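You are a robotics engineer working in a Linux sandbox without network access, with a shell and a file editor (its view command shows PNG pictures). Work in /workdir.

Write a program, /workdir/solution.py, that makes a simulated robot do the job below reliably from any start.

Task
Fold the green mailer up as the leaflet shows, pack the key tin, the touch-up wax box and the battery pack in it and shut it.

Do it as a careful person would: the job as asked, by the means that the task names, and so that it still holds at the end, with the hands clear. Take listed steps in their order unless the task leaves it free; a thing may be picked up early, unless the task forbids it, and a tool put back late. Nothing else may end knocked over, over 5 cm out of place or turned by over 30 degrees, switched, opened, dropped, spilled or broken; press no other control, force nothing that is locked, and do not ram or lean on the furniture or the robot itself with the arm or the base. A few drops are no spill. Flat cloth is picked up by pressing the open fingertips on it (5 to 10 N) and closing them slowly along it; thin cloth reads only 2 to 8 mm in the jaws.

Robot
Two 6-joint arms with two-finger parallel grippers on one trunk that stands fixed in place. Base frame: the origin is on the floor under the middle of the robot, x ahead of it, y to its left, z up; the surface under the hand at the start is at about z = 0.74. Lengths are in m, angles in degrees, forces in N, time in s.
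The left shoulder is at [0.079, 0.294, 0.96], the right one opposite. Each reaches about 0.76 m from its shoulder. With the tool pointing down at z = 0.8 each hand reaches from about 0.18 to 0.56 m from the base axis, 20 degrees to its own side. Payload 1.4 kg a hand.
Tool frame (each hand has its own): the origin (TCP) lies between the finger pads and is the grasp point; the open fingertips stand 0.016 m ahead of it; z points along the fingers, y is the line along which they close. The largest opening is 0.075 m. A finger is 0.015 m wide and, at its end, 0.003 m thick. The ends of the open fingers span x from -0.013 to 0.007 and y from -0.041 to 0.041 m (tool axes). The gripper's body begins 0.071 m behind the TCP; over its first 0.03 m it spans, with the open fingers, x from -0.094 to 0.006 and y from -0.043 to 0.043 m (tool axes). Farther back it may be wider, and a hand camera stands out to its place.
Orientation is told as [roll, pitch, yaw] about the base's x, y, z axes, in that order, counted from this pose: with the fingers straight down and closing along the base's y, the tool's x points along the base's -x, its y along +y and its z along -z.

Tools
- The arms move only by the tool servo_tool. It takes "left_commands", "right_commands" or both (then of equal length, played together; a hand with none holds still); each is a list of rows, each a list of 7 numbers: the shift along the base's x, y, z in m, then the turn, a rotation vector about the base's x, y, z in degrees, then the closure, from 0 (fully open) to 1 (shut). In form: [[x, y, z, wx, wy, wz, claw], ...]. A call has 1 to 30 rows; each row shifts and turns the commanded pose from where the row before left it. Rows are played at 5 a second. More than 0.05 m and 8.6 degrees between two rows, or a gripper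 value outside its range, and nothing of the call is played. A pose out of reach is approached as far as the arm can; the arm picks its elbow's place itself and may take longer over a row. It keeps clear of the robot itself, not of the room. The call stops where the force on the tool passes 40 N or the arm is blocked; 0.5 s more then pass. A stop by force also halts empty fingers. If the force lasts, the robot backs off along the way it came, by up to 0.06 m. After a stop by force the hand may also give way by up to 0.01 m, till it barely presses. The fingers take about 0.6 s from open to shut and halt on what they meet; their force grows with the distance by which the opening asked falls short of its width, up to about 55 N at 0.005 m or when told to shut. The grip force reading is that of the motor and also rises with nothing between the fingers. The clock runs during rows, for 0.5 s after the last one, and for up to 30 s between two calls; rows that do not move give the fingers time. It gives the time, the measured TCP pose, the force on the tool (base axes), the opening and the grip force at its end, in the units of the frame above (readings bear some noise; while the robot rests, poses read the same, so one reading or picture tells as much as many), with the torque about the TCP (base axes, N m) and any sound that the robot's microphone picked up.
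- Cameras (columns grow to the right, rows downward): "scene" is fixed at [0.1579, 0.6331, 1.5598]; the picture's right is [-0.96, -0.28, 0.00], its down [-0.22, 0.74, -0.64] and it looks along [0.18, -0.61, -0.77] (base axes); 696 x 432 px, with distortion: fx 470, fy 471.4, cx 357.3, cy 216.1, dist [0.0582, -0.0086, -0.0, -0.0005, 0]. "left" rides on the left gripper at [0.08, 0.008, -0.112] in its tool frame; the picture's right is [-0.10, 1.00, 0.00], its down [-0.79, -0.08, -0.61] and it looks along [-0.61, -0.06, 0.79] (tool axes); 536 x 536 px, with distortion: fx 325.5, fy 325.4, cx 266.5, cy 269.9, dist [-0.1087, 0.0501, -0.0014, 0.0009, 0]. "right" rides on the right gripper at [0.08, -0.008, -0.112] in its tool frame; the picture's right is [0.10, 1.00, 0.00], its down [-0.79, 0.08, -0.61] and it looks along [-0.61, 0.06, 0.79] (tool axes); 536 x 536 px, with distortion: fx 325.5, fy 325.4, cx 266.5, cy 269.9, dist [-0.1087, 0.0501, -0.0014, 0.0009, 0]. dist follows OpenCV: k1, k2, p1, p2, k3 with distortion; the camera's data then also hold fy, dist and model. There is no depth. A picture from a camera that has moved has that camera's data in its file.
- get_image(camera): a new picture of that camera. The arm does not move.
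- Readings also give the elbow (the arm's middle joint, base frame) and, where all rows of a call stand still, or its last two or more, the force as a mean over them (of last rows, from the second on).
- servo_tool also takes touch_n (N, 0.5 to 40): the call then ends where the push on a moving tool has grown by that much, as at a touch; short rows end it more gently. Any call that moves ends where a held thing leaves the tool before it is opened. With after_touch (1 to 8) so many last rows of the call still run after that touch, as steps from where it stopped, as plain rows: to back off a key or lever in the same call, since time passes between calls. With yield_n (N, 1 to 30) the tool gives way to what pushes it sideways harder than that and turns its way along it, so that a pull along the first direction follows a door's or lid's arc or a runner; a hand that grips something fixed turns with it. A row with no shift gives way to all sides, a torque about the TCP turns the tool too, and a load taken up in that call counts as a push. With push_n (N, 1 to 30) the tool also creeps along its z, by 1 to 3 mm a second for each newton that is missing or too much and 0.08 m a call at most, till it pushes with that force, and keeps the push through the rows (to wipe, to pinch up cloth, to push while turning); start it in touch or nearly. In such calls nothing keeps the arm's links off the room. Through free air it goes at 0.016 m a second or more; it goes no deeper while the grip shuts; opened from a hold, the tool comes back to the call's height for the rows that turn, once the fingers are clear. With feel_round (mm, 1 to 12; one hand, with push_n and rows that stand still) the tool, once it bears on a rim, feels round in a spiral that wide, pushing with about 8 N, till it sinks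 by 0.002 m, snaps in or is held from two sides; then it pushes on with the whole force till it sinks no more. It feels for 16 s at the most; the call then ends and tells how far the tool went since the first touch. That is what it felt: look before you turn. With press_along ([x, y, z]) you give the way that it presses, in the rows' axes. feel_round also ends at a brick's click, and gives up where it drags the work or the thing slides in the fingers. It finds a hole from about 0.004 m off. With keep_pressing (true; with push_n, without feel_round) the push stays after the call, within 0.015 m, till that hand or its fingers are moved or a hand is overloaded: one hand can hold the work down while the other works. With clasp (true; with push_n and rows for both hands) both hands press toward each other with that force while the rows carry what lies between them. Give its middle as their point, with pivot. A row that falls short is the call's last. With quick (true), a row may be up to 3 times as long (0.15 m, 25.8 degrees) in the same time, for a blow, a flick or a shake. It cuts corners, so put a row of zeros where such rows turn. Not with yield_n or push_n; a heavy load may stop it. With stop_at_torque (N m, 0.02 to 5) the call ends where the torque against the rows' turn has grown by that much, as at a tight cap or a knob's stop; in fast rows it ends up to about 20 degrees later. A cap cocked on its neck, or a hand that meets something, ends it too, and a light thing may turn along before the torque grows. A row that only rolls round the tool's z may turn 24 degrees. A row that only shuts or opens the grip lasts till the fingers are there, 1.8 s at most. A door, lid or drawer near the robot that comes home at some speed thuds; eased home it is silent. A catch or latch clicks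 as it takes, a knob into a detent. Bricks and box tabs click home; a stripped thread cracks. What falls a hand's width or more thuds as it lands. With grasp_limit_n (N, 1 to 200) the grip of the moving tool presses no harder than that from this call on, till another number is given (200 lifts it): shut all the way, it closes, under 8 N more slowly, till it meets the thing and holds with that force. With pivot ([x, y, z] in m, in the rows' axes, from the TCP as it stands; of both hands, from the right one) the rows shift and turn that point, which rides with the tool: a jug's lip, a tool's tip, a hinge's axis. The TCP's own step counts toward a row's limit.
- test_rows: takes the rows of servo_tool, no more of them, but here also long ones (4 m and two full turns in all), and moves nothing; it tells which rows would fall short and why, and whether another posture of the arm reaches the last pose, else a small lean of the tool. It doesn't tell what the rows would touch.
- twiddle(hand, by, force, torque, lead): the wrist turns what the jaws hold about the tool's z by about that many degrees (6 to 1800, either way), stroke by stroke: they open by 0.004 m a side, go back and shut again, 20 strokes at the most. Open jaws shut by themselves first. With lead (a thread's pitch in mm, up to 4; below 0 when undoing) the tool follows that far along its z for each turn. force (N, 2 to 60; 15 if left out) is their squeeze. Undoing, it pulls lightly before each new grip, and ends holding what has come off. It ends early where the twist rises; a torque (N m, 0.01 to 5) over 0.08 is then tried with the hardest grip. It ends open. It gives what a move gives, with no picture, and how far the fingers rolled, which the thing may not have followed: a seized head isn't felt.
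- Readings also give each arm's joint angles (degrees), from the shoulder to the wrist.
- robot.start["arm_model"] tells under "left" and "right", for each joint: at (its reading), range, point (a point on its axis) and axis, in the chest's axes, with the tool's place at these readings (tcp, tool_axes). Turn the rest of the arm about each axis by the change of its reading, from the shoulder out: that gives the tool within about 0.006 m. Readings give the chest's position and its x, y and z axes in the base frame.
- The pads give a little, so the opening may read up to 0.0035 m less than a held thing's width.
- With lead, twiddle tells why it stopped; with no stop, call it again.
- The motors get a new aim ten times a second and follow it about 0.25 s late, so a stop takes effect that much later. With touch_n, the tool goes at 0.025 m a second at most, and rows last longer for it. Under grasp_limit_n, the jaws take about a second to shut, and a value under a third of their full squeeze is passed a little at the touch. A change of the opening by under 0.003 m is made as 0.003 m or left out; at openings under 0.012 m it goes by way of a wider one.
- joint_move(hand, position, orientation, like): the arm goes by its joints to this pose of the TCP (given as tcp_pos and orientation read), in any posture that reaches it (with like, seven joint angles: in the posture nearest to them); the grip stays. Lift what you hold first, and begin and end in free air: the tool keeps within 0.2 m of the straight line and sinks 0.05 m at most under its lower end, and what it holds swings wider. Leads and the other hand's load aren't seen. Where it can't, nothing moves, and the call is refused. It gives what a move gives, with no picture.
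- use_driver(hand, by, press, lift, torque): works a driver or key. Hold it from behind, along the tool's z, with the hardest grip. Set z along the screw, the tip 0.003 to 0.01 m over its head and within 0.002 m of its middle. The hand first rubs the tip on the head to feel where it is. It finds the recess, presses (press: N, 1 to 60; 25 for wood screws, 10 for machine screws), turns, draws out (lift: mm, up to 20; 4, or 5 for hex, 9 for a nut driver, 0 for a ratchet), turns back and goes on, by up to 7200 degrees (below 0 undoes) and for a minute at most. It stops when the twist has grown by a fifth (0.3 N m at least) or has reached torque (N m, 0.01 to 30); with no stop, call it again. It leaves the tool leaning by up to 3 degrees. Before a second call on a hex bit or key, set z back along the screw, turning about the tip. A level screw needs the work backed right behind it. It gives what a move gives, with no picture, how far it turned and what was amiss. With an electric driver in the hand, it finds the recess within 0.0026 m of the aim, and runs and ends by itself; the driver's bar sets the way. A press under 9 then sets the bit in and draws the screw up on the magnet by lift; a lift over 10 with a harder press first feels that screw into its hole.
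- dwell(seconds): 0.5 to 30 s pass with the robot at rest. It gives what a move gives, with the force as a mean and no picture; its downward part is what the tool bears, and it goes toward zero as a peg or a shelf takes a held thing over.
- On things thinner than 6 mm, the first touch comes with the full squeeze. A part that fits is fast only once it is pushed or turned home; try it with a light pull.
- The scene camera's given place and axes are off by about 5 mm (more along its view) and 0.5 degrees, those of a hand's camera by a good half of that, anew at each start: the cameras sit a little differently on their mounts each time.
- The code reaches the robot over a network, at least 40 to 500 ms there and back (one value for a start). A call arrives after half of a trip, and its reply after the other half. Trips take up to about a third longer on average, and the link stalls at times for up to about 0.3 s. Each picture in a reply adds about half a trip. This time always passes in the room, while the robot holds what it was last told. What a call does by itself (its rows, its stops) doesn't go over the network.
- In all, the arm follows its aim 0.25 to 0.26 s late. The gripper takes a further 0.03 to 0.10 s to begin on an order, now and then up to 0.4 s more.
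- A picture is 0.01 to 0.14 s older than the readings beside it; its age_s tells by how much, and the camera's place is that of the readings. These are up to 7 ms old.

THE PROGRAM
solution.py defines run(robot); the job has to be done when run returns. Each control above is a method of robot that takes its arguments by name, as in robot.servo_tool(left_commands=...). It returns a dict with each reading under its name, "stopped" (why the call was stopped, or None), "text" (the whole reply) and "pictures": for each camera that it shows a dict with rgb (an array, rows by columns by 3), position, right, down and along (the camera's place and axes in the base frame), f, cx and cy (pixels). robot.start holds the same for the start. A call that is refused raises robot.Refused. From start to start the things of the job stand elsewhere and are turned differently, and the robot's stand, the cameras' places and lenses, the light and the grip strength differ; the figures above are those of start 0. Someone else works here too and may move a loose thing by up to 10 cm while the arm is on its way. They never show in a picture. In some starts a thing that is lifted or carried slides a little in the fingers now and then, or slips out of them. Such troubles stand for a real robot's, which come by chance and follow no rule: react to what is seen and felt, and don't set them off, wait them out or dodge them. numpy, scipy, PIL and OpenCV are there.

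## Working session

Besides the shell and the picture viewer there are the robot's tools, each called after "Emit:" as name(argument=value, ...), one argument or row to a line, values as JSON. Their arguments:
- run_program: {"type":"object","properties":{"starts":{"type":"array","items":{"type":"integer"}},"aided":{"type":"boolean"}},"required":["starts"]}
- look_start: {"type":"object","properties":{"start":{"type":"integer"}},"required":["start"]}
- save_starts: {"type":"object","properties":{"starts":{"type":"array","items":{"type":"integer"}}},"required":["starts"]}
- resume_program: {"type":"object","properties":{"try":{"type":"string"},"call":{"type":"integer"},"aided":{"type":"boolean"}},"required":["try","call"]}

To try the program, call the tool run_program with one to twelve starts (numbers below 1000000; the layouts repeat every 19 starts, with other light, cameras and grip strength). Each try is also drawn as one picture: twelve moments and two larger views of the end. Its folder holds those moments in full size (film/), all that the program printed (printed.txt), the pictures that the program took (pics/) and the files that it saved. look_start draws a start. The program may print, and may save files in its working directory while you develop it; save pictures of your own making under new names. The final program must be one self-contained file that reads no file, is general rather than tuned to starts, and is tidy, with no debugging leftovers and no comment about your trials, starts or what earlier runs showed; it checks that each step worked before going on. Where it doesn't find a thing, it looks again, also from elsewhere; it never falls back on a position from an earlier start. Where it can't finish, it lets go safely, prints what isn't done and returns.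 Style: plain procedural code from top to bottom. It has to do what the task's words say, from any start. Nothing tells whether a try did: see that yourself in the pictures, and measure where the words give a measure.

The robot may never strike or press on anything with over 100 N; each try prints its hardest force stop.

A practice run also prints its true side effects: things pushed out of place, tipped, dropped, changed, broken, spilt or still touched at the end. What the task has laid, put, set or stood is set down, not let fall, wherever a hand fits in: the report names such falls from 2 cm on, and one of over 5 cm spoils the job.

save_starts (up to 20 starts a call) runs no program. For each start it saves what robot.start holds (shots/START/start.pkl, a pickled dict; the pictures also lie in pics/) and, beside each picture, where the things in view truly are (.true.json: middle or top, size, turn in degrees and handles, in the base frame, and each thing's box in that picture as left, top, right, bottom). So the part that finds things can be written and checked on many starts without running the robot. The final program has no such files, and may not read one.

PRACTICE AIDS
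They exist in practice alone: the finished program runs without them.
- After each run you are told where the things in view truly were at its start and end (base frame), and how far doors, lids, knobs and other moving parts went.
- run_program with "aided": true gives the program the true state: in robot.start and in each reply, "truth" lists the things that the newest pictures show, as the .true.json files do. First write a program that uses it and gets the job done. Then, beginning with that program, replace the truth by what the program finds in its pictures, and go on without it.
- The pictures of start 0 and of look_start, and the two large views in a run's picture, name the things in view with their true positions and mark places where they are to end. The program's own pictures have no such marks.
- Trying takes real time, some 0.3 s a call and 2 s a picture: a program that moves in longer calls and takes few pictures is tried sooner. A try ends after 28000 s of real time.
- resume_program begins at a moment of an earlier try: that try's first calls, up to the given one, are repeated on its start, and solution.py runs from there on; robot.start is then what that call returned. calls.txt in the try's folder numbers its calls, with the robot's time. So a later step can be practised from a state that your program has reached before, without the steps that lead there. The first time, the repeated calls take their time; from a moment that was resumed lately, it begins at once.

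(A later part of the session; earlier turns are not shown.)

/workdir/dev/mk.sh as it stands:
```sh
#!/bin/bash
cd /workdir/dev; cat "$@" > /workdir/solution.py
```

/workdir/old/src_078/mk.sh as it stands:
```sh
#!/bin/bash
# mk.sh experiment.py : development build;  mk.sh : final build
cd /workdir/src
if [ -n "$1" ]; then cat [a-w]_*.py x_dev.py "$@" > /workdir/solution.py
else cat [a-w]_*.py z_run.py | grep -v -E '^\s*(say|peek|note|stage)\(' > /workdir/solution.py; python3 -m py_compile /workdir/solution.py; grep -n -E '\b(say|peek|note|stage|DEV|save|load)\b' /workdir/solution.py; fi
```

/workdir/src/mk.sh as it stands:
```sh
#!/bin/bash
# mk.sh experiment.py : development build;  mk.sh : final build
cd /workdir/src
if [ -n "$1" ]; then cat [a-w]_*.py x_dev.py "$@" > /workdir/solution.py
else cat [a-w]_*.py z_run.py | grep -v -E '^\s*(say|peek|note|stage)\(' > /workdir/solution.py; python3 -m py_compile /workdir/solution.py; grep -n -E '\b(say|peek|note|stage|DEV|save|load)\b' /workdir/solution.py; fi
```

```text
truly, parts that move: green mailer front wall turns from 90 (shut) to 0 (open) degrees: 0 at the start, 0 to 158.5 on the way, 89.2 at the end; green mailer right front ear turns from 90 (shut) to 0 (open) degrees: -0 at the start, -68.8 to 151.2 on the way, 89.5 at the end; green mailer left front ear turns from 90 (shut) to 0 (open) degrees: -0 at the start, -68.8 to 162.4 on the way, 89.5 at the end; green mailer right outer wall turns from 90 (shut) to 0 (open) degrees: -0 at the start, -0.2 to 91 on the way, 89.6 at the end; green mailer right wall top turns from 90 (shut) to 0 (open) degrees: 0 at the start, -0.1 to 89.8 on the way, 86.9 at the end; green mailer left outer wall turns from 90 (shut) to 0 (open) degrees: -0 at the start, -0.2 to 90.5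 on the way, 89.6 at the end; green mailer right inner wall turns from 90 (shut) to 0 (open) degrees: 0 at the start, -0.1 to 132.3 on the way, 92.5 at the end; green mailer left wall top turns from 90 (shut) to 0 (open) degrees: 0 at the start, -0.4 to 86.7 on the way, 85.6 at the end
raising the back wall: a place is out of the left hand's reach
packing the battery pack: the battery pack is not where it was
The mailer is folded, packed and shut.

start 223: the program ran to its end; ended at 668 s after 335 calls; force stops 7, the hardest at 43 N; side effects: none; picture: runs/078_start223/film.png
truly, at the start (base frame, m): green mailer middle [0.418, 0.091, 0.741], turned -86.0 degrees; key tin middle [0.619, 0.364, 0.748], turned -122.0 degrees; green mailer inside top [0.422, 0.092, 0.743], turned -86.0 degrees; touch-up wax box middle [0.583, -0.168, 0.748], turned 126.0 degrees; battery pack middle [0.332, -0.145, 0.749], turned -42.0 degrees; green mailer right front ear middle [0.338, -0.036, 0.741], turned to -0.0 degrees (shut 90.0, open 0.0); green mailer right inner wall middle [0.433, -0.107, 0.741], turned to 0.0 degrees (shut 90.0, open 0.0); green mailer right wall top middle [0.43, -0.073, 0.741], turned to 0.0 degrees (shut 90.0, open 0.0); green mailer left front ear middle [0.32, 0.206, 0.741], turned to -0.0 degrees (shut 90.0, open 0.0); green mailer right outer wall middle [0.428, -0.038, 0.741], turned to -0.0 degrees (shut 90.0, open 0.0); green mailer left outer wall middle [0.409, 0.221, 0.741], turned to -0.0 degrees (shut 90.0, open 0.0); green mailer left wall top middle [0.406, 0.256, 0.741], turned to 0.0 degrees (shut 90.0, open 0.0); green mailer left inner wall middle [0.404, 0.29, 0.741], turned to 0.0 degrees (shut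 90.0, open 0.0); green mailer front wall middle [0.328, 0.085, 0.741], turned to 0.0 degrees (shut 90.0, open 0.0); green mailer left back ear middle [0.498, 0.219, 0.741], turned to 0.0 degrees (shut 90.0, open 0.0); green mailer right back ear middle [0.516, -0.023, 0.741], turned to 0.0 degrees (shut 90.0, open 0.0)
truly, at the end (base frame, m): green mailer middle [0.402, 0.07, 0.741], turned -89.0 degrees; key tin middle [0.619, 0.364, 0.748], turned -122.0 degrees; green mailer inside top [0.406, 0.071, 0.743], turned -89.0 degrees; touch-up wax box middle [0.583, -0.168, 0.748], turned 126.0 degrees; battery pack middle [0.507, -0.203, 0.749], turned 1.0 degrees; green mailer right inner wall middle [0.403, -0.059, 0.824], turned to 65.5 degrees (shut 90.0, open 0.0); green mailer right wall top middle [0.403, -0.07, 0.793], turned to -2.8 degrees (shut 90.0, open 0.0); green mailer right lid wing middle [0.51, -0.039, 0.853], turned to 4.4 degrees (shut 90.0, open 0.0); green mailer left lid wing middle [0.509, 0.182, 0.852], turned to 0.0 degrees (shut 90.0, open 0.0); green mailer left front ear middle [0.359, 0.172, 0.777], turned to 75.0 degrees (shut 90.0, open 0.0); green mailer right front ear middle [0.361, -0.03, 0.777], turned to 77.7 degrees (shut 90.0, open 0.0); green mailer right outer wall middle [0.403, -0.048, 0.766], turned to 51.2 degrees (shut 90.0, open 0.0); green mailer tuck flap middle [0.546, 0.072, 0.929], turned to -0.7 degrees (shut 90.0, open 0.0); green mailer right back ear middle [0.451, -0.032, 0.779], turned to 72.4 degrees (shut 90.0, open 0.0); green mailer left back ear middle [0.451, 0.178, 0.778], turned to 61.9 degrees (shut 90.0, open 0.0); green mailer lid middle [0.51, 0.072, 0.851], turned to -0.4 degrees (shut 90.0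, open 0.0)
truly, parts that move: green mailer right front ear turns from 90 (shut) to 0 (open) degrees: -0 at the start, -68.7 to 151.3 on the way, 77.7 at the end; green mailer right inner wall turns from 90 (shut) to 0 (open) degrees: 0 at the start, 0 to 116.2 on the way, 65.5 at the end; green mailer right wall top turns from 90 (shut) to 0 (open) degrees: 0 at the start, -4.9 to 15.3 on the way, -2.8 at the end; green mailer left front ear turns from 90 (shut) to 0 (open) degrees: -0 at the start, -72.3 to 155.4 on the way, 75 at the end; green mailer right outer wall turns from 90 (shut) to 0 (open) degrees: -0 at the start, -0.2 to 90.9 on the way, 51.2 at the end; green mailer left outer wall turns from 90 (shut) to 0 (open) degrees: -0 at the start, -1.2 to 6 on the way, 0.3 at the end; green mailer left wall top turns from 90 (shut) to 0 (open) degrees: 0 at the start, -0.8 to 9.1 on the way, 0.7 at the end; green mailer left inner wall turns from 90 (shut) to 0 (open) degrees: 0 at the start, 0 to 65.1 on the way, 28.2 at the end
locking the right side: the side wall has not come round its ears
squaring the box up: a hand was stopped on its way
locking the right side: a hand was stopped on its way
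Not done: locking the right side, and what comes after it.
```

```bash
cd /workdir; cat dev/pc.py dev/ov.py; for s in 217 221; do echo == $s; tail -75 runs/078_start$s/calls.txt | cut -c1-110 | grep -v get_image | awk '{printf "%s ", $0; if (NR%4==0) print ""}' | sed 's/ s servo_tool/s/g'; echo; ls runs/078_start$s/pics | grep png | tail -26 | tr '\n' ' '; done
```

```text
"""pc.py RUN t0 t1 : picture numbers taken between two robot times"""
import sys,glob
run=sorted(glob.glob(f'/workdir/runs/{sys.argv[1]}*'))[0]
pics=sorted((f.split('/')[-1][:-4] for f in glob.glob(run+'/pics/*.png')),key=lambda s:int(s.split('_')[0]))
calls=[l.split() for l in open(run+'/calls.txt') if 'get_image' in l]
print(' '.join(f'{p}@{c[1]}' for p,c in zip(pics[::-1],calls[::-1]) if float(sys.argv[2])<=float(c[1])<=float(sys.argv[3])))
import sys,cv2,numpy as np,glob
run=sorted(glob.glob(f'/workdir/runs/{sys.argv[1]}*'))[0]; ims=[]
H=int(sys.argv[3]) if len(sys.argv)>3 else 400
for k in sys.argv[2].split(','):
    if k[0]=='p':
        f=sorted(glob.glob(f'{run}/pics/*{int(k[1:]):03d}_*.png'))[0]; im=cv2.imread(f); im=(255*(im/255)**.75).astype(np.uint8)
        if 'scene' not in f: im=im[::-1,::-1][100:].copy()
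    elif k[0]=='f': im=cv2.imread(sorted(glob.glob(f'{run}/film/*'))[int(k[1:])])
    else: im=cv2.imread(f'{run}/o{int(k):03d}.jpg')
    im=cv2.resize(im,(int(im.shape[1]*H/im.shape[0]),H),interpolation=cv2.INTER_AREA); cv2.putText(im,k,(4,16),0,.55,(0,255,255),2); ims.append(im)
C=int(sys.argv[4]) if len(sys.argv)>4 else 3
rows=[np.hstack(ims[i:i+C]) for i in range(0,len(ims),C)]; W=max(r.shape[1] for r in rows)
cv2.imwrite('/workdir/v/a.png',np.vstack([np.pad(r,((0,0),(0,W-r.shape[1]),(0,0))) for r in rows]))
== 217
447 736.5s 449 738.5s 450 742.5s 451 744.1s 
452 745.6s 453 747.6s 454 749.5s 456 751.6s 
457 755.6s 458 757.9s 459 759.0s 460 762.2s 
461 765.4s 462 768.6s 465 770.0s 468 779.3s 
469 781.7s 471 784.3s 472 786.8s 473 788.5s 
474 790.5s 475 793.3s 478 795.6s 479 800.8s 
481 803.2s 482 804.6s 483 805.8s 484 806.9s 
485 807.9s 486 809.1s 487 810.0s 488 811.6s 
489 813.0s 491 815.9s 492 817.1s 493 818.4s 
494 819.5s 495 820.5s 496 821.5s 497 823.2s 
498 825.6s 501 827.1s 504 836.1s 507 837.6s 
510 843.3s 513 844.9s 516 850.2s 519 851.8s 

503_right.png 512_left.png 513_right.png 515_left.png 516_right.png 519_left.png 526_left.png 527_right.png 530_right.png 540_left.png 549_left.png 550_right.png 552_left.png 553_right.png 556_left.png 557_right.png 559_left.png 560_right.png 562_left.png 563_right.png 565_left.png 566_right.png 568_left.png 569_right.png 571_left.png 572_right.png == 221
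433 722.2s 435 724.1s 436 728.1s 437 729.8s 
438 730.8s 439 732.8s 440 734.2s 442 736.3s 
443 740.4s 444 742.0s 445 743.0s 446 746.0s 
447 749.1s 448 752.2s 451 753.7s 454 762.6s 
455 764.8s 457 767.2s 458 769.0s 459 770.9s 
460 772.9s 461 775.7s 464 778.0s 465 784.7s 
467 787.4s 468 788.8s 469 790.0s 470 791.2s 
471 792.2s 472 793.4s 473 794.4s 474 796.0s 
475 797.4s 477 800.6s 478 802.0s 479 803.2s 
480 804.5s 481 805.5s 482 806.5s 483 808.2s 
484 810.7s 487 812.2s 490 820.8s 493 822.7s 
496 828.1s 499 829.6s 502 835.4s 505 836.9s 

489_right.png 498_left.png 499_right.png 501_left.png 502_right.png 505_left.png 511_left.png 512_right.png 516_left.png 526_right.png 535_left.png 536_right.png 538_left.png 539_right.png 541_left.png 542_right.png 544_left.png 545_right.png 548_left.png 549_right.png 551_left.png 552_right.png 554_left.png 555_right.png 557_left.png 558_right.png 
```

```bash
cd /workdir; python3 dev/ov.py 078_start217 p527,p530,p540,p549,p550,p553 360 3; cp v/a.png v/b.png; python3 dev/ov.py 078_start221 p512,p516,p526,p535,p536,p538 360 3; python3 -c "
import cv2,numpy as np
a=cv2.imread('/workdir/v/b.png');b=cv2.imread('/workdir/v/a.png');cv2.imwrite('/workdir/v/a.png',np.vstack([a,b]))"; grep -h -A22 'DONE folding the wings' runs/076_start210/log.txt | cut -c1-150
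```

```text
== DONE folding the wings t 911.9 call 468
 #68 l t922 43/48 d[2 1 0] box[402  15  -3] T[413 11 -4] Ltop=94/80 Linn=92/99 Rtop=96/78
   l t930 aim[-59.5  42.   43.4] at[-58.8  41.9  43.5] F[ 4. -1.  1.] gap2.7
 #69 lr t935 291/342 d[-4 -2  1] box[381   8   0] T[390 5 -1] Ltop=94/80 Linn=92/99 Rtop=96/78 Rinn=91/102
== DONE squaring the box up t 935.3 call 478
 #70 r t944 97/128 d[ 2  0 -2] box[380   8   0] T[390 5 -1] Ltop=94/80 Linn=92/99 Rtop=96/78
   r t950 aim[ 46.6  16.9 159.9] at[ 46.5  20.3 161.3] F[7. 3. 1.] gap75.1
  TRUE  back=91 Lwin=103 lid=7 Rwin=101 flap=60 x=390 y=5
   r t952 aim[ 36.8  12.9 152. ] at[ 37.1  18.3 155.7] F[4. 2. 2.] gap75.1
  TRUE  lid=12 flap=71
   r t954 aim[ 31.5   7.2 142.8] at[ 30.2  14.5 151. ] F[5. 2. 2.] gap72.2
  TRUE  lid=15 flap=84
   r t956 aim[ 29.5   1.8 135.2] at[ 24.7   9.5 145. ] F[4. 4. 2.] gap62.5
  TRUE  flap=101 y=1
   r t958 aim[ 29.6  -3.9 126.7] at[ 23.4   6.1 139.2] F[-1.  3.  4.] gap54.5
  TRUE  flap=115
   r t964 aim[ 28.2  -6.5 121.8] at[ 18.5   7.2 141.2] F[-1.  1.  9.] gap50.2
  TRUE  x=388
   r t966 aim[  8.3  -4.1 119.4] at[  2.8   7.6 132.7] F[2. 0. 8.] gap50.6
  TRUE  lid=26
   r t969 aim[ -7.6  -3.  111.2] at[ -9.3   9.2 122.5] F[ 1. -1.  7.] gap50.6
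  TRUE  lid=36
 #71 l t969 129/167 d[6 7 0] box[378   2   1] T[388 1 0] lid=37 flap=115 Ltop=95/80 Linn=92/99 Rtop=96/78 Rinn=91/102
```

View /workdir/v/a.png

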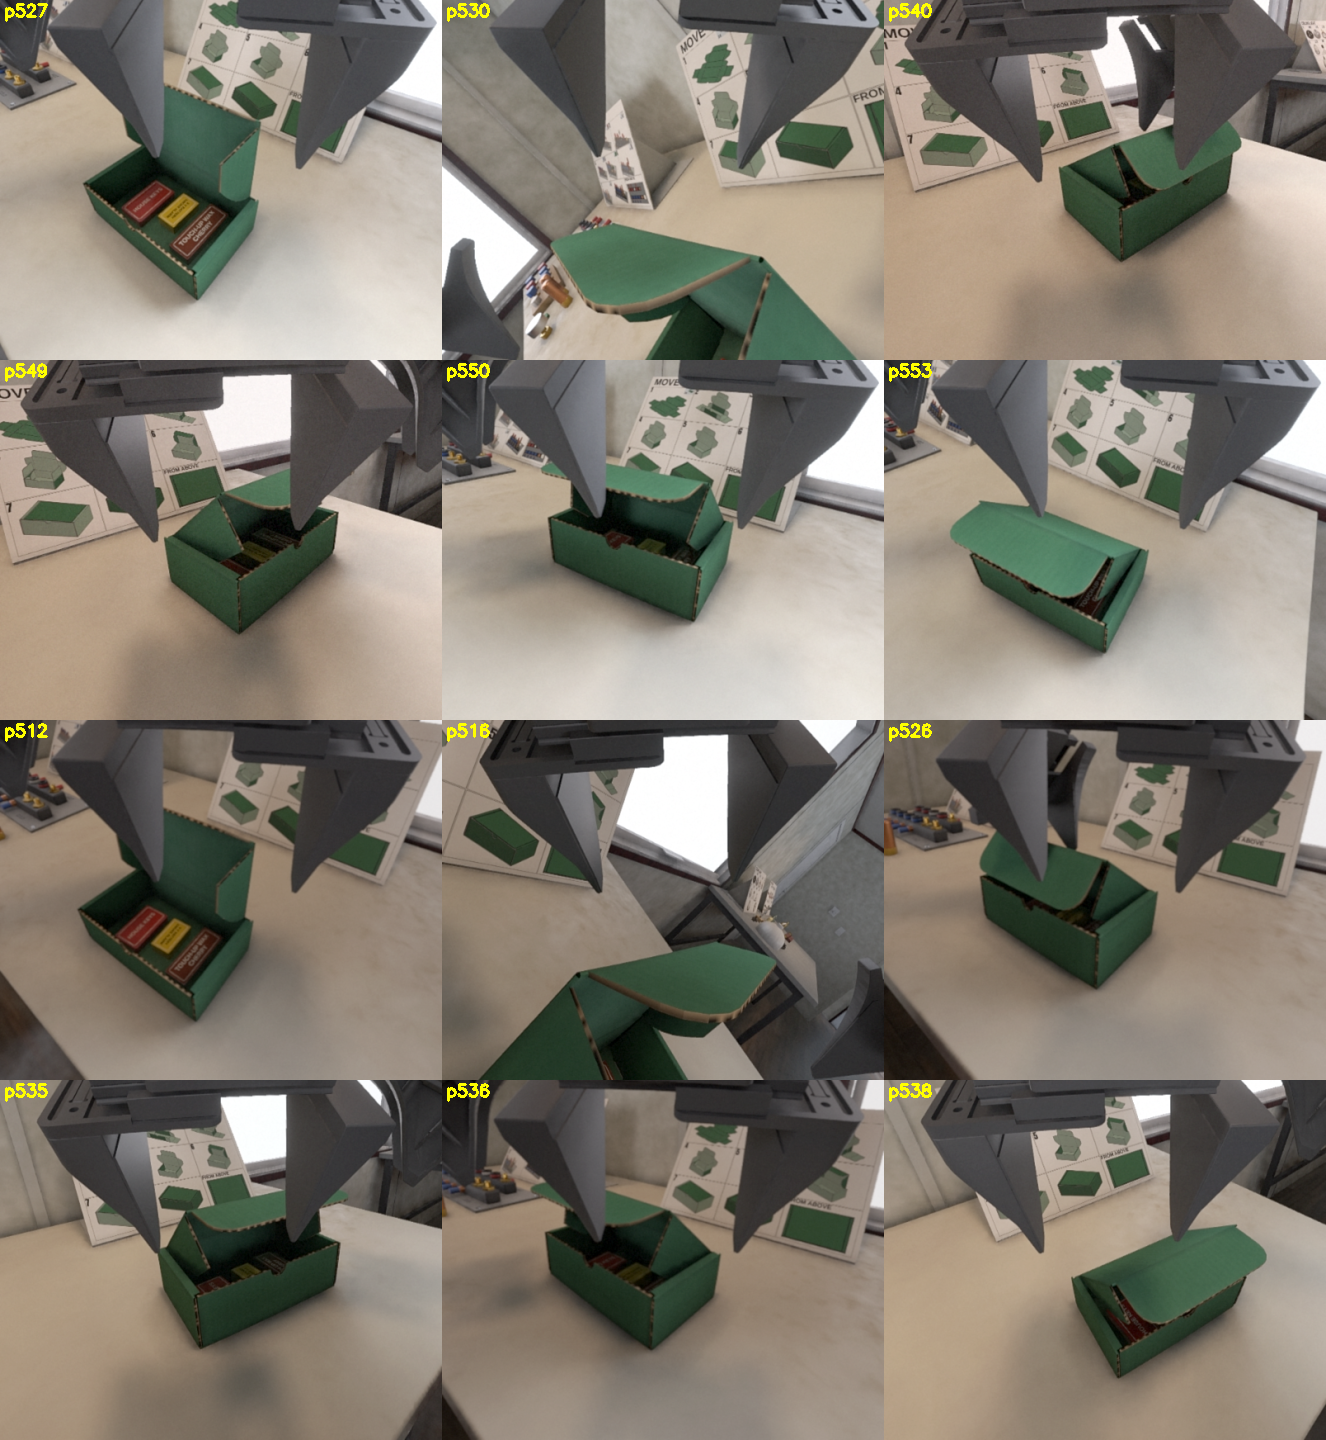

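```bash
cd /workdir; python3 dev/pc.py 078_start218 100 330; grep -v get_image runs/078_start218/calls.txt | sed -n '55,125p' | sed 's/ s servo_tool//' | tr '\n' ';'; echo; python3 dev/pc.py 078_start223 400 670; ls runs/078_start218/film runs/078_start223/film
```

```text
226_right@326.4 223_right@320.0 222_left@319.8 220_right@315.1 219_left@314.9 215_right@309.0 212_right@302.7 211_left@302.5 209_right@300.9 208_left@300.7 205_right@295.4 202_right@287.1 201_left@286.9 199_right@285.5 198_left@285.3 196_right@281.2 195_left@281.1 193_right@278.8 192_left@278.6 190_scene@275.5 188_right@267.7 187_left@267.6 185_right@265.9 184_left@265.7 179_right@260.2 176_right@251.2 175_left@251.0 172_right@249.5 171_left@249.4 169_right@242.3 168_left@242.1 166_right@240.1 165_left@239.9 163_scene@237.0 160_right@224.7 159_left@224.6 157_right@223.2 156_left@223.0 143_left@196.4 141_left@192.8 128_left@167.6 117_left@141.7 115_right@138.6 114_left@138.4 111_right@136.8 110_left@136.7 102_left@122.9 097_right@116.2 093_right@109.2 092_left@109.0 090_right@107.3 089_left@107.2
96 141.6;98 143.0;99 144.4;100 150.1;101 153.3;102 156.6;103 161.0;104 164.2;105 167.3;107 170.3;108 175.2;109 179.4;110 181.2;111 182.2;112 184.9;113 188.4;114 190.8;115 192.7;117 196.3;119 197.8;120 199.3;121 204.9;122 206.8;123 213.5;124 214.7;125 217.1;126 219.6;127 222.0;128 222.9;131 224.5;134 236.9;136 239.8;139 242.0;142 249.3;145 250.9;148 259.3;149 260.1;151 263.1;152 264.7;153 265.6;156 267.5;159 275.4;161 278.5;164 280.9;167 285.2;170 286.8;173 295.3;175 298.5;176 300.6;179 302.4;182 308.1;183 308.9;185 312.1;186 314.8;189 319.7;192 325.1;193 326.3;195 330.1;196 335.2;199 337.2;202 345.9;204 348.9;207 351.3;208 352.2;211 355.3;214 358.3;217 363.1;220 364.8;223 373.6;225 376.6;228 379.2;
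381_right@668.1 380_left@667.8 377_right@665.1 376_left@664.7 370_right@649.2 366_left@643.1 364_right@640.4 363_left@640.0 357_right@626.5 354_right@619.4 353_left@619.1 348_right@610.6 345_right@601.9 344_left@601.5 342_right@599.7 341_left@599.4 339_right@590.4 338_left@590.0 336_right@587.3 335_left@586.9 333_scene@583.5 330_right@568.3 329_left@567.9 327_right@566.2 326_left@565.8 286_right@493.4 282_left@487.5 280_right@484.8 279_left@484.4 273_left@470.8 269_right@455.6 268_left@455.3 266_right@453.5 265_left@453.2 241_right@400.1
runs/078_start218/film:
00_0s.png
01_22s.png
02_45s.png
03_64s.png
04_87s.png
05_114s.png
06_150s.png
07_191s.png
08_237s.png
09_295s.png
10_365s.png
11_433s.png

runs/078_start223/film:
00_0s.png
01_35s.png
02_58s.png
03_91s.png
04_114s.png
05_162s.png
06_207s.png
07_297s.png
08_374s.png
09_520s.png
10_584s.png
11_668s.png
```

View /workdir/runs/078_start218/film.png

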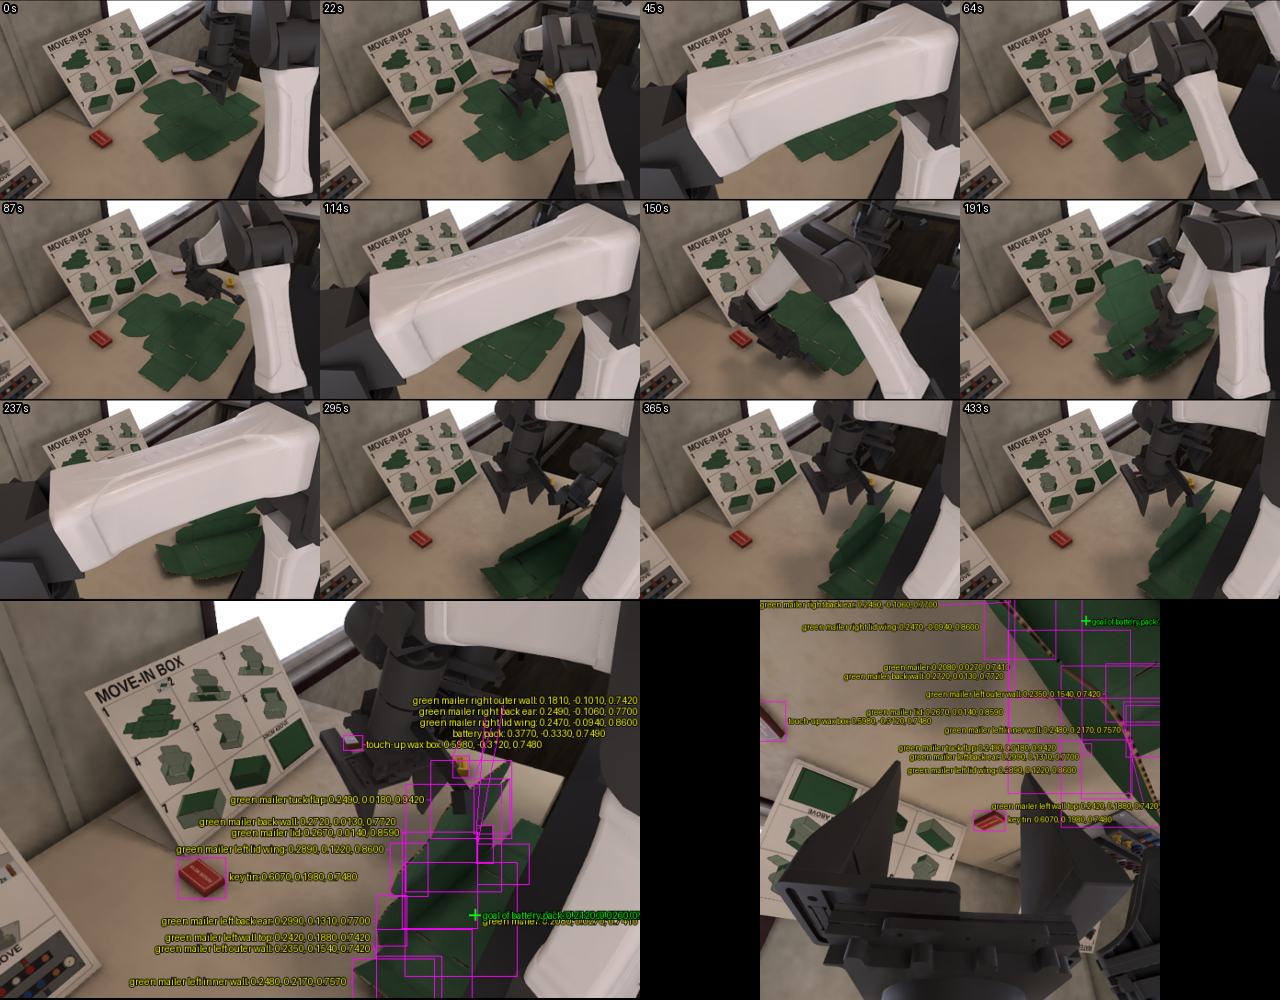

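```bash
cd /workdir; python3 dev/ov.py 078_start223 p279,p280,p286,f9,p326,p327,p344,p345,p357 330 3; grep -v get_image runs/078_start223/calls.txt | awk '$2>485 && $2<570' | sed 's/ s servo_tool//' | tr '\n' ';'; cd src; ./mk.sh z_run.py
```

```text
241 487.2;243 490.9;244 493.2;246 496.5;247 502.1;248 504.2;249 506.4;250 509.1;251 510.9;252 512.8;253 514.9;254 517.0;255 519.6;256 522.2;257 523.1;258 524.7;259 526.8;260 527.8;261 529.5;262 531.1;263 532.4;264 533.6;265 535.2;266 536.1;267 537.6;268 538.9;269 540.3;270 543.5;271 544.4;272 545.8;273 547.0;274 550.3;275 551.8;276 553.2;277 554.6;278 558.1;279 560.3;280 562.6;281 564.7;282 565.6;285 567.7;
```

View /workdir/v/a.png

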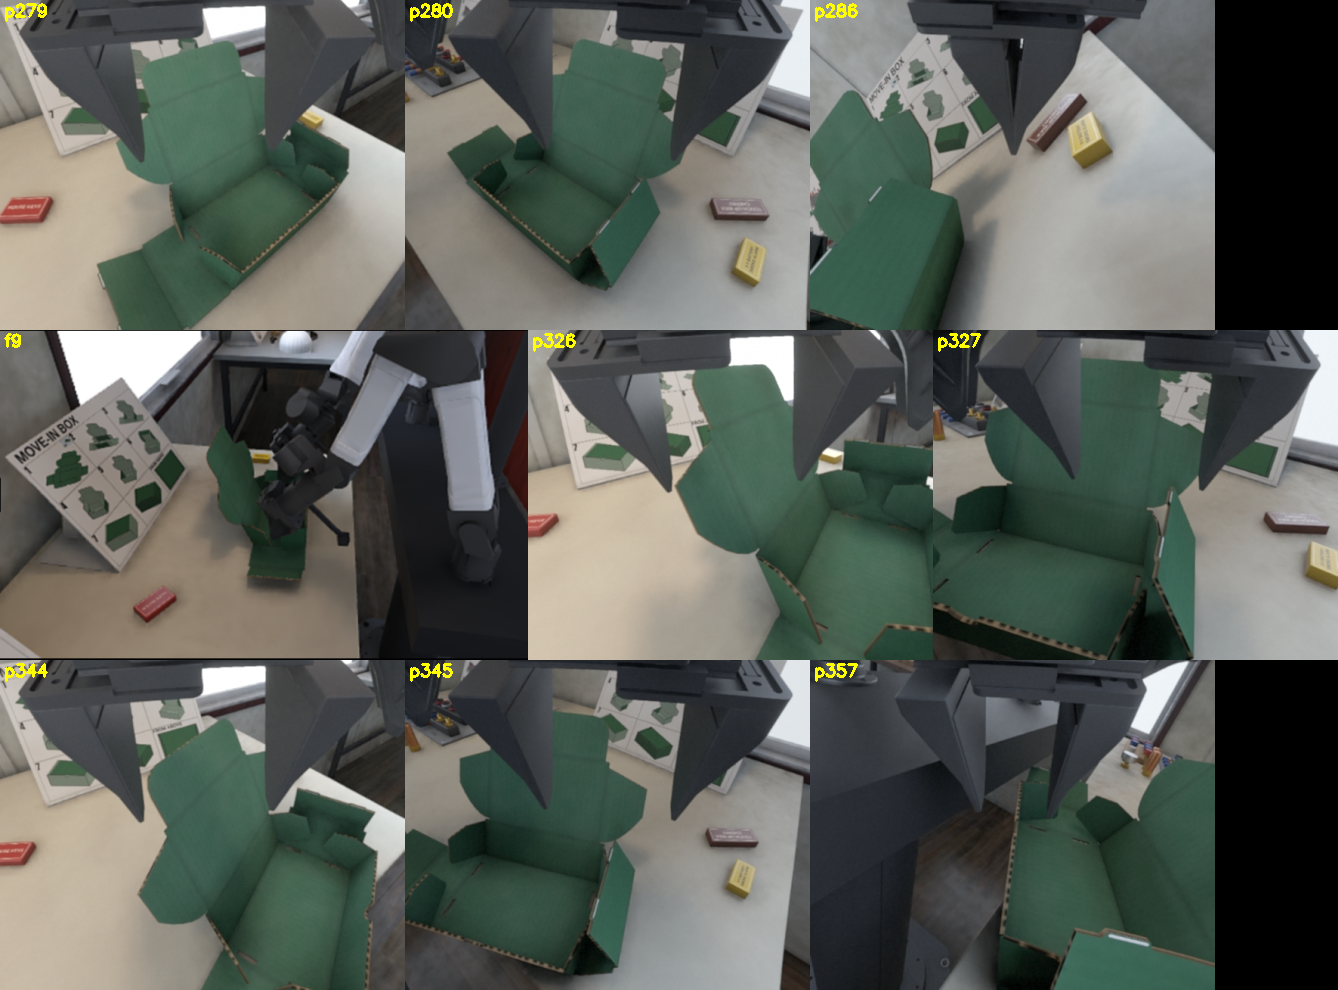

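Emit:
run_program(
  starts=[217,218,221,223],
  aided=true,
)

```text
start 217: the program ran to its end; ended at 811 s after 572 calls; force stops 0; side effects: none; picture: runs/079_start217/film.png
truly, at the start (base frame, m): green mailer middle [0.35, 0.072, 0.741], turned -79.0 degrees; key tin middle [0.437, 0.3, 0.748], turned 98.0 degrees; green mailer inside top [0.354, 0.073, 0.743], turned -79.0 degrees; touch-up wax box middle [0.473, -0.161, 0.748], turned 15.0 degrees; battery pack middle [0.489, -0.242, 0.749], turned 154.0 degrees; green mailer left outer wall middle [0.325, 0.199, 0.741], turned to -0.0 degrees (shut 90.0, open 0.0); green mailer left wall top middle [0.318, 0.233, 0.741], turned to 0.0 degrees (shut 90.0, open 0.0); green mailer left back ear middle [0.414, 0.208, 0.741], turned to 0.0 degrees (shut 90.0, open 0.0); green mailer left inner wall middle [0.311, 0.267, 0.741], turned to 0.0 degrees (shut 90.0, open 0.0); green mailer left front ear middle [0.239, 0.173, 0.741], turned to -0.0 degrees (shut 90.0, open 0.0); green mailer left lid wing middle [0.505, 0.215, 0.741], turned to 0.0 degrees (shut 90.0, open 0.0); green mailer back wall middle [0.439, 0.09, 0.741], turned to -0.0 degrees (shut 90.0, open 0.0); green mailer front wall middle [0.262, 0.054, 0.741], turned to 0.0 degrees (shut 90.0, open 0.0); green mailer lid middle [0.526, 0.107, 0.741], turned to -0.0 degrees (shut 90.0, open 0.0); green mailer tuck flap middle [0.61, 0.124, 0.741], turned to -0.0 degrees (shut 90.0, open 0.0); green mailer right back ear middle [0.461, -0.03, 0.741], turned to 0.0 degrees (shut 90.0, open 0.0)
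truly, at the end (base frame, m): green mailer middle [0.438, 0.04, 0.741], turned -97.0 degrees; key tin middle [0.445, 0.086, 0.751], turned 173.0 degrees; touch-up wax box middle [0.438, -0.012, 0.751], turned -5.0 degrees; battery pack middle [0.445, 0.033, 0.752], turned 175.0 degrees; green mailer tuck flap middle [0.378, 0.047, 0.874], turned to 41.7 degrees (shut 90.0, open 0.0); green mailer right lid wing middle [0.426, -0.043, 0.823], turned to 99.0 degrees (shut 90.0, open 0.0); green mailer left lid wing middle [0.446, 0.121, 0.823], turned to 103.0 degrees (shut 90.0, open 0.0); green mailer right wall top middle [0.427, -0.055, 0.805], turned to 77.6 degrees (shut 90.0, open 0.0); green mailer left wall top middle [0.449, 0.134, 0.805], turned to 79.0 degrees (shut 90.0, open 0.0); green mailer lid middle [0.451, 0.038, 0.84], turned to 50.4 degrees (shut 90.0, open 0.0); green mailer right inner wall middle [0.427, -0.051, 0.775], turned to 101.6 degrees (shut 90.0, open 0.0); green mailer right outer wall middle [0.427, -0.058, 0.773], turned to 89.7 degrees (shut 90.0, open 0.0); green mailer left inner wall middle [0.449, 0.131, 0.775], turned to 100.2 degrees (shut 90.0, open 0.0); green mailer left outer wall middle [0.45, 0.138, 0.773], turned to 89.7 degrees (shut 90.0, open 0.0); green mailer front wall middle [0.38, 0.047, 0.773], turned to 90.4 degrees (shut 90.0, open 0.0); green mailer back wall middle [0.496, 0.033, 0.773], turned to 91.2 degrees (shut 90.0, open 0.0)
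truly, parts that move: green mailer left outer wall turns from 90 (shut) to 0 (open) degrees: -0 at the start, -1.8 to 90.6 on the way, 89.7 at the end; green mailer left wall top turns from 90 (shut) to 0 (open) degrees: 0 at the start, -1.2 to 80.9 on the way, 79 at the end; green mailer left back ear turns from 90 (shut) to 0 (open) degrees: 0 at the start, -18.8 to 168.5 on the way, 89.5 at the end; green mailer left inner wall turns from 90 (shut) to 0 (open) degrees: 0 at the start, 0 to 138.7 on the way, 100.2 at the end; green mailer left front ear turns from 90 (shut) to 0 (open) degrees: -0 at the start, -77.1 to 153.9 on the way, 89.5 at the end; green mailer left lid wing turns from 90 (shut) to 0 (open) degrees: 0 at the start, 0 to 172 on the way, 103 at the end; green mailer back wall turns from 90 (shut) to 0 (open) degrees: -0 at the start, -0.8 to 146.6 on the way, 91.2 at the end; green mailer front wall turns from 90 (shut) to 0 (open) degrees: 0 at the start, 0 to 161 on the way, 90.4 at the end

start 218: the program ran to its end; ended at 838 s after 545 calls; force stops 1, the hardest at 40 N; side effects: none; picture: runs/079_start218/film.png
truly, at the start (base frame, m): green mailer middle [0.359, -0.065, 0.741], turned -111.0 degrees; key tin middle [0.607, 0.198, 0.748], turned -10.0 degrees; green mailer inside top [0.362, -0.066, 0.743], turned -111.0 degrees; touch-up wax box middle [0.598, -0.312, 0.748], turned -135.0 degrees; battery pack middle [0.377, -0.333, 0.749], turned -64.0 degrees; green mailer right inner wall middle [0.287, -0.251, 0.741], turned to 0.0 degrees (shut 90.0, open 0.0); green mailer right wall top middle [0.299, -0.219, 0.741], turned to 0.0 degrees (shut 90.0, open 0.0); green mailer front wall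 middle [0.275, -0.032, 0.741], turned to 0.0 degrees (shut 90.0, open 0.0); green mailer left front ear middle [0.319, 0.08, 0.741], turned to -0.0 degrees (shut 90.0, open 0.0); green mailer right outer wall middle [0.312, -0.186, 0.741], turned to -0.0 degrees (shut 90.0, open 0.0); green mailer right back ear middle [0.398, -0.21, 0.741], turned to 0.0 degrees (shut 90.0, open 0.0); green mailer right front ear middle [0.232, -0.146, 0.741], turned to -0.0 degrees (shut 90.0, open 0.0); green mailer left outer wall middle [0.406, 0.056, 0.741], turned to -0.0 degrees (shut 90.0, open 0.0); green mailer left wall top middle [0.418, 0.089, 0.741], turned to 0.0 degrees (shut 90.0, open 0.0); green mailer right lid wing middle [0.487, -0.233, 0.741], turned to 0.0 degrees (shut 90.0, open 0.0); green mailer left inner wall middle [0.431, 0.121, 0.741], turned to 0.0 degrees (shut 90.0, open 0.0)
truly, at the end (base frame, m): green mailer middle [0.384, -0.003, 0.741], turned -89.0 degrees; green mailer right wall top middle [0.386, -0.098, 0.805], turned to 82.0 degrees (shut 90.0, open 0.0); green mailer left wall top middle [0.383, 0.093, 0.805], turned to 80.1 degrees (shut 90.0, open 0.0); green mailer right front ear middle [0.352, -0.098, 0.772], turned to 89.5 degrees (shut 90.0, open 0.0); green mailer right lid wing middle [0.386, -0.085, 0.779], turned to 102.3 degrees (shut 90.0, open 0.0); green mailer left lid wing middle [0.384, 0.079, 0.779], turned to 103.1 degrees (shut 90.0, open 0.0); green mailer right inner wall middle [0.385, -0.094, 0.774], turned to 97.3 degrees (shut 90.0, open 0.0); green mailer right outer wall middle [0.386, -0.101, 0.773], turned to 89.6 degrees (shut 90.0, open 0.0); green mailer left front ear middle [0.35, 0.092, 0.772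], turned to 89.5 degrees (shut 90.0, open 0.0); green mailer left inner wall middle [0.383, 0.089, 0.775], turned to 99.1 degrees (shut 90.0, open 0.0); green mailer left outer wall middle [0.383, 0.096, 0.773], turned to 89.6 degrees (shut 90.0, open 0.0); green mailer lid middle [0.385, -0.003, 0.802], turned to 91.5 degrees (shut 90.0, open 0.0); green mailer front wall middle [0.325, -0.003, 0.773], turned to 89.3 degrees (shut 90.0, open 0.0); green mailer tuck flap middle [0.328, -0.003, 0.772], turned to 88.1 degrees (shut 90.0, open 0.0); green mailer back wall middle [0.443, -0.002, 0.773], turned to 90.8 degrees (shut 90.0, open 0.0)
truly, parts that move: green mailer right inner wall turns from 90 (shut) to 0 (open) degrees: 0 at the start, -0.1 to 131.5 on the way, 97.3 at the end; green mailer right wall top turns from 90 (shut) to 0 (open) degrees: 0 at the start, 0 to 84.3 on the way, 82 at the end; green mailer front wall turns from 90 (shut) to 0 (open) degrees: 0 at the start, 0 to 162.1 on the way, 89.3 at the end; green mailer left front ear turns from 90 (shut) to 0 (open) degrees: -0 at the start, -78.8 to 159.9 on the way, 89.5 at the end; green mailer right outer wall turns from 90 (shut) to 0 (open) degrees: -0 at the start, -0.2 to 90.5 on the way, 89.6 at the end; green mailer right back ear turns from 90 (shut) to 0 (open) degrees: 0 at the start, -14.6 to 141.9 on the way, 89.5 at the end; green mailer right front ear turns from 90 (shut) to 0 (open) degrees: -0 at the start, -78.8 to 153.4 on the way, 89.5 at the end; green mailer left outer wall turns from 90 (shut) to 0 (open) degrees: -0 at the start, -0.1 to 90.5 on the way, 89.6 at the end

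start 221: the program ran to its end; ended at 799 s after 545 calls; force stops 3, the hardest at 42 N; side effects: none; picture: runs/079_start221/film.png
truly, at the start (base frame, m): green mailer middle [0.429, -0.018, 0.741], turned -75.0 degrees; key tin middle [0.425, 0.297, 0.748], turned 59.0 degrees; green mailer inside top [0.433, -0.017, 0.743], turned -75.0 degrees; touch-up wax box middle [0.636, -0.228, 0.748], turned 6.0 degrees; battery pack middle [0.34, -0.29, 0.749], turned -138.0 degrees; green mailer left front ear middle [0.311, 0.076, 0.741], turned to -0.0 degrees (shut 90.0, open 0.0); green mailer left outer wall middle [0.395, 0.108, 0.741], turned to -0.0 degrees (shut 90.0, open 0.0); green mailer left wall top middle [0.385, 0.141, 0.741], turned to -0.0 degrees (shut 90.0, open 0.0); green mailer right front ear middle [0.375, -0.158, 0.741], turned to -0.0 degrees (shut 90.0, open 0.0); green mailer left inner wall middle [0.376, 0.174, 0.741], turned to 0.0 degrees (shut 90.0, open 0.0); green mailer front wall middle [0.342, -0.042, 0.741], turned to 0.0 degrees (shut 90.0, open 0.0); green mailer right outer wall middle [0.464, -0.143, 0.741], turned to 0.0 degrees (shut 90.0, open 0.0); green mailer left back ear middle [0.483, 0.123, 0.741], turned to 0.0 degrees (shut 90.0, open 0.0); green mailer right wall top middle [0.473, -0.177, 0.741], turned to 0.0 degrees (shut 90.0, open 0.0); green mailer right inner wall middle [0.482, -0.21, 0.741], turned to 0.0 degrees (shut 90.0, open 0.0); green mailer back wall middle [0.517, 0.006, 0.741], turned to 0.0 degrees (shut 90.0, open 0.0)
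truly, at the end (base frame, m): green mailer right wall top middle [0.403, -0.103, 0.805], turned to 86.5 degrees (shut 90.0, open 0.0); green mailer left wall top middle [0.403, 0.088, 0.805], turned to 85.9 degrees (shut 90.0, open 0.0); green mailer right lid wing middle [0.404, -0.091, 0.779], turned to 98.9 degrees (shut 90.0, open 0.0); green mailer left lid wing middle [0.404, 0.074, 0.779], turned to 103.0 degrees (shut 90.0, open 0.0); green mailer right outer wall middle [0.403, -0.106, 0.773], turned to 89.6 degrees (shut 90.0, open 0.0); green mailer right inner wall middle [0.403, -0.099, 0.774], turned to 92.8 degrees (shut 90.0, open 0.0); green mailer left outer wall middle [0.403, 0.091, 0.773], turned to 89.6 degrees (shut 90.0, open 0.0); green mailer left inner wall middle [0.403, 0.084, 0.774], turned to 93.4 degrees (shut 90.0, open 0.0); green mailer lid middle [0.404, -0.007, 0.802], turned to 91.5 degrees (shut 90.0, open 0.0); green mailer front wall middle [0.344, -0.007, 0.773], turned to 89.3 degrees (shut 90.0, open 0.0); green mailer tuck flap middle [0.347, -0.007, 0.772], turned to 88.1 degrees (shut 90.0, open 0.0); green mailer back wall middle [0.462, -0.007, 0.773], turned to 90.8 degrees (shut 90.0, open 0.0); pressure gauge middle [0.303, 0.495, 0.762], turned -90.0 degrees; hammer arrester middle [0.37, 0.514, 0.779], turned -90.0 degrees
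truly, parts that move: green mailer left front ear turns from 90 (shut) to 0 (open) degrees: -0 at the start, -59 to 167.7 on the way, 89.5 at the end; green mailer left outer wall turns from 90 (shut) to 0 (open) degrees: -0 at the start, -0.3 to 90.5 on the way, 89.6 at the end; green mailer left wall top turns from 90 (shut) to 0 (open) degrees: -0 at the start, -0.7 to 87.1 on the way, 85.9 at the end; green mailer right front ear turns from 90 (shut) to 0 (open) degrees: -0 at the start, -59 to 151.5 on the way, 89.5 at the end; green mailer left inner wall turns from 90 (shut) to 0 (open) degrees: 0 at the start, -0.1 to 136.6 on the way, 93.4 at the end; green mailer front wall turns from 90 (shut) to 0 (open) degrees: 0 at the start, 0 to 155.5 on the way, 89.3 at the end; green mailer right outer wall turns from 90 (shut) to 0 (open) degrees: 0 at the start, -0.2 to 90.6 on the way, 89.6 at the end; green mailer left back ear turns from 90 (shut) to 0 (open) degrees: 0 at the start, -20 to 164.8 on the way, 89.5 at the end

start 223: the program ran to its end; ended at 863 s after 529 calls; force stops 4, the hardest at 45 N; side effects: none; picture: runs/079_start223/film.png
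truly, at the start (base frame, m): green mailer middle [0.418, 0.091, 0.741], turned -86.0 degrees; key tin middle [0.619, 0.364, 0.748], turned -122.0 degrees; green mailer inside top [0.422, 0.092, 0.743], turned -86.0 degrees; touch-up wax box middle [0.583, -0.168, 0.748], turned 126.0 degrees; battery pack middle [0.332, -0.145, 0.749], turned -42.0 degrees; green mailer right front ear middle [0.338, -0.036, 0.741], turned to -0.0 degrees (shut 90.0, open 0.0); green mailer right inner wall middle [0.433, -0.107, 0.741], turned to 0.0 degrees (shut 90.0, open 0.0); green mailer right wall top middle [0.43, -0.073, 0.741], turned to 0.0 degrees (shut 90.0, open 0.0); green mailer left front ear middle [0.32, 0.206, 0.741], turned to -0.0 degrees (shut 90.0, open 0.0); green mailer right outer wall middle [0.428, -0.038, 0.741], turned to -0.0 degrees (shut 90.0, open 0.0); green mailer left outer wall middle [0.409, 0.221, 0.741], turned to -0.0 degrees (shut 90.0, open 0.0); green mailer left wall top middle [0.406, 0.256, 0.741], turned to 0.0 degrees (shut 90.0, open 0.0); green mailer left inner wall middle [0.404, 0.29, 0.741], turned to 0.0 degrees (shut 90.0, open 0.0); green mailer front wall middle [0.328, 0.085, 0.741], turned to 0.0 degrees (shut 90.0, open 0.0); green mailer left back ear middle [0.498, 0.219, 0.741], turned to 0.0 degrees (shut 90.0, open 0.0); green mailer right back ear middle [0.516, -0.023, 0.741], turned to 0.0 degrees (shut 90.0, open 0.0)
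truly, at the end (base frame, m): green mailer middle [0.388, 0.009, 0.741], turned -88.0 degrees; green mailer left wall top middle [0.385, 0.104, 0.805], turned to 88.3 degrees (shut 90.0, open 0.0); green mailer right wall top middle [0.391, -0.086, 0.805], turned to 81.0 degrees (shut 90.0, open 0.0); green mailer left lid wing middle [0.387, 0.091, 0.779], turned to 103.1 degrees (shut 90.0, open 0.0); green mailer right lid wing middle [0.392, -0.074, 0.779], turned to 100.8 degrees (shut 90.0, open 0.0); green mailer left outer wall middle [0.385, 0.107, 0.773], turned to 89.6 degrees (shut 90.0, open 0.0); green mailer left inner wall middle [0.385, 0.1, 0.774], turned to 91.0 degrees (shut 90.0, open 0.0); green mailer right front ear middle [0.358, -0.087, 0.772], turned to 89.5 degrees (shut 90.0, open 0.0); green mailer right inner wall middle [0.391, -0.083, 0.775], turned to 98.2 degrees (shut 90.0, open 0.0); green mailer right outer wall middle [0.391, -0.09, 0.773], turned to 89.6 degrees (shut 90.0, open 0.0); green mailer lid middle [0.389, 0.009, 0.802], turned to 91.5 degrees (shut 90.0, open 0.0); green mailer front wall middle [0.329, 0.007, 0.773], turned to 89.2 degrees (shut 90.0, open 0.0); green mailer tuck flap middle [0.332, 0.007, 0.772], turned to 88.1 degrees (shut 90.0, open 0.0); green mailer back wall middle [0.447, 0.011, 0.773], turned to 90.8 degrees (shut 90.0, open 0.0)
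truly, parts that move: green mailer right front ear turns from 90 (shut) to 0 (open) degrees: -0 at the start, -72.6 to 148.1 on the way, 89.5 at the end; green mailer right inner wall turns from 90 (shut) to 0 (open) degrees: 0 at the start, 0 to 130.6 on the way, 98.2 at the end; green mailer right wall top turns from 90 (shut) to 0 (open) degrees: 0 at the start, 0 to 83.7 on the way, 81 at the end; green mailer left front ear turns from 90 (shut) to 0 (open) degrees: -0 at the start, -72.6 to 152.4 on the way, 89.5 at the end; green mailer right outer wall turns from 90 (shut) to 0 (open) degrees: -0 at the start, -0.4 to 90.5 on the way, 89.6 at the end; green mailer left outer wall turns from 90 (shut) to 0 (open) degrees: -0 at the start, -0.7 to 90.5 on the way, 89.6 at the end; green mailer left wall top turns from 90 (shut) to 0 (open) degrees: 0 at the start, -0.9 to 90.2 on the way, 88.3 at the end; green mailer left inner wall turns from 90 (shut) to 0 (open) degrees: 0 at the start, -0.1 to 135.6 on the way, 91 at the end
```

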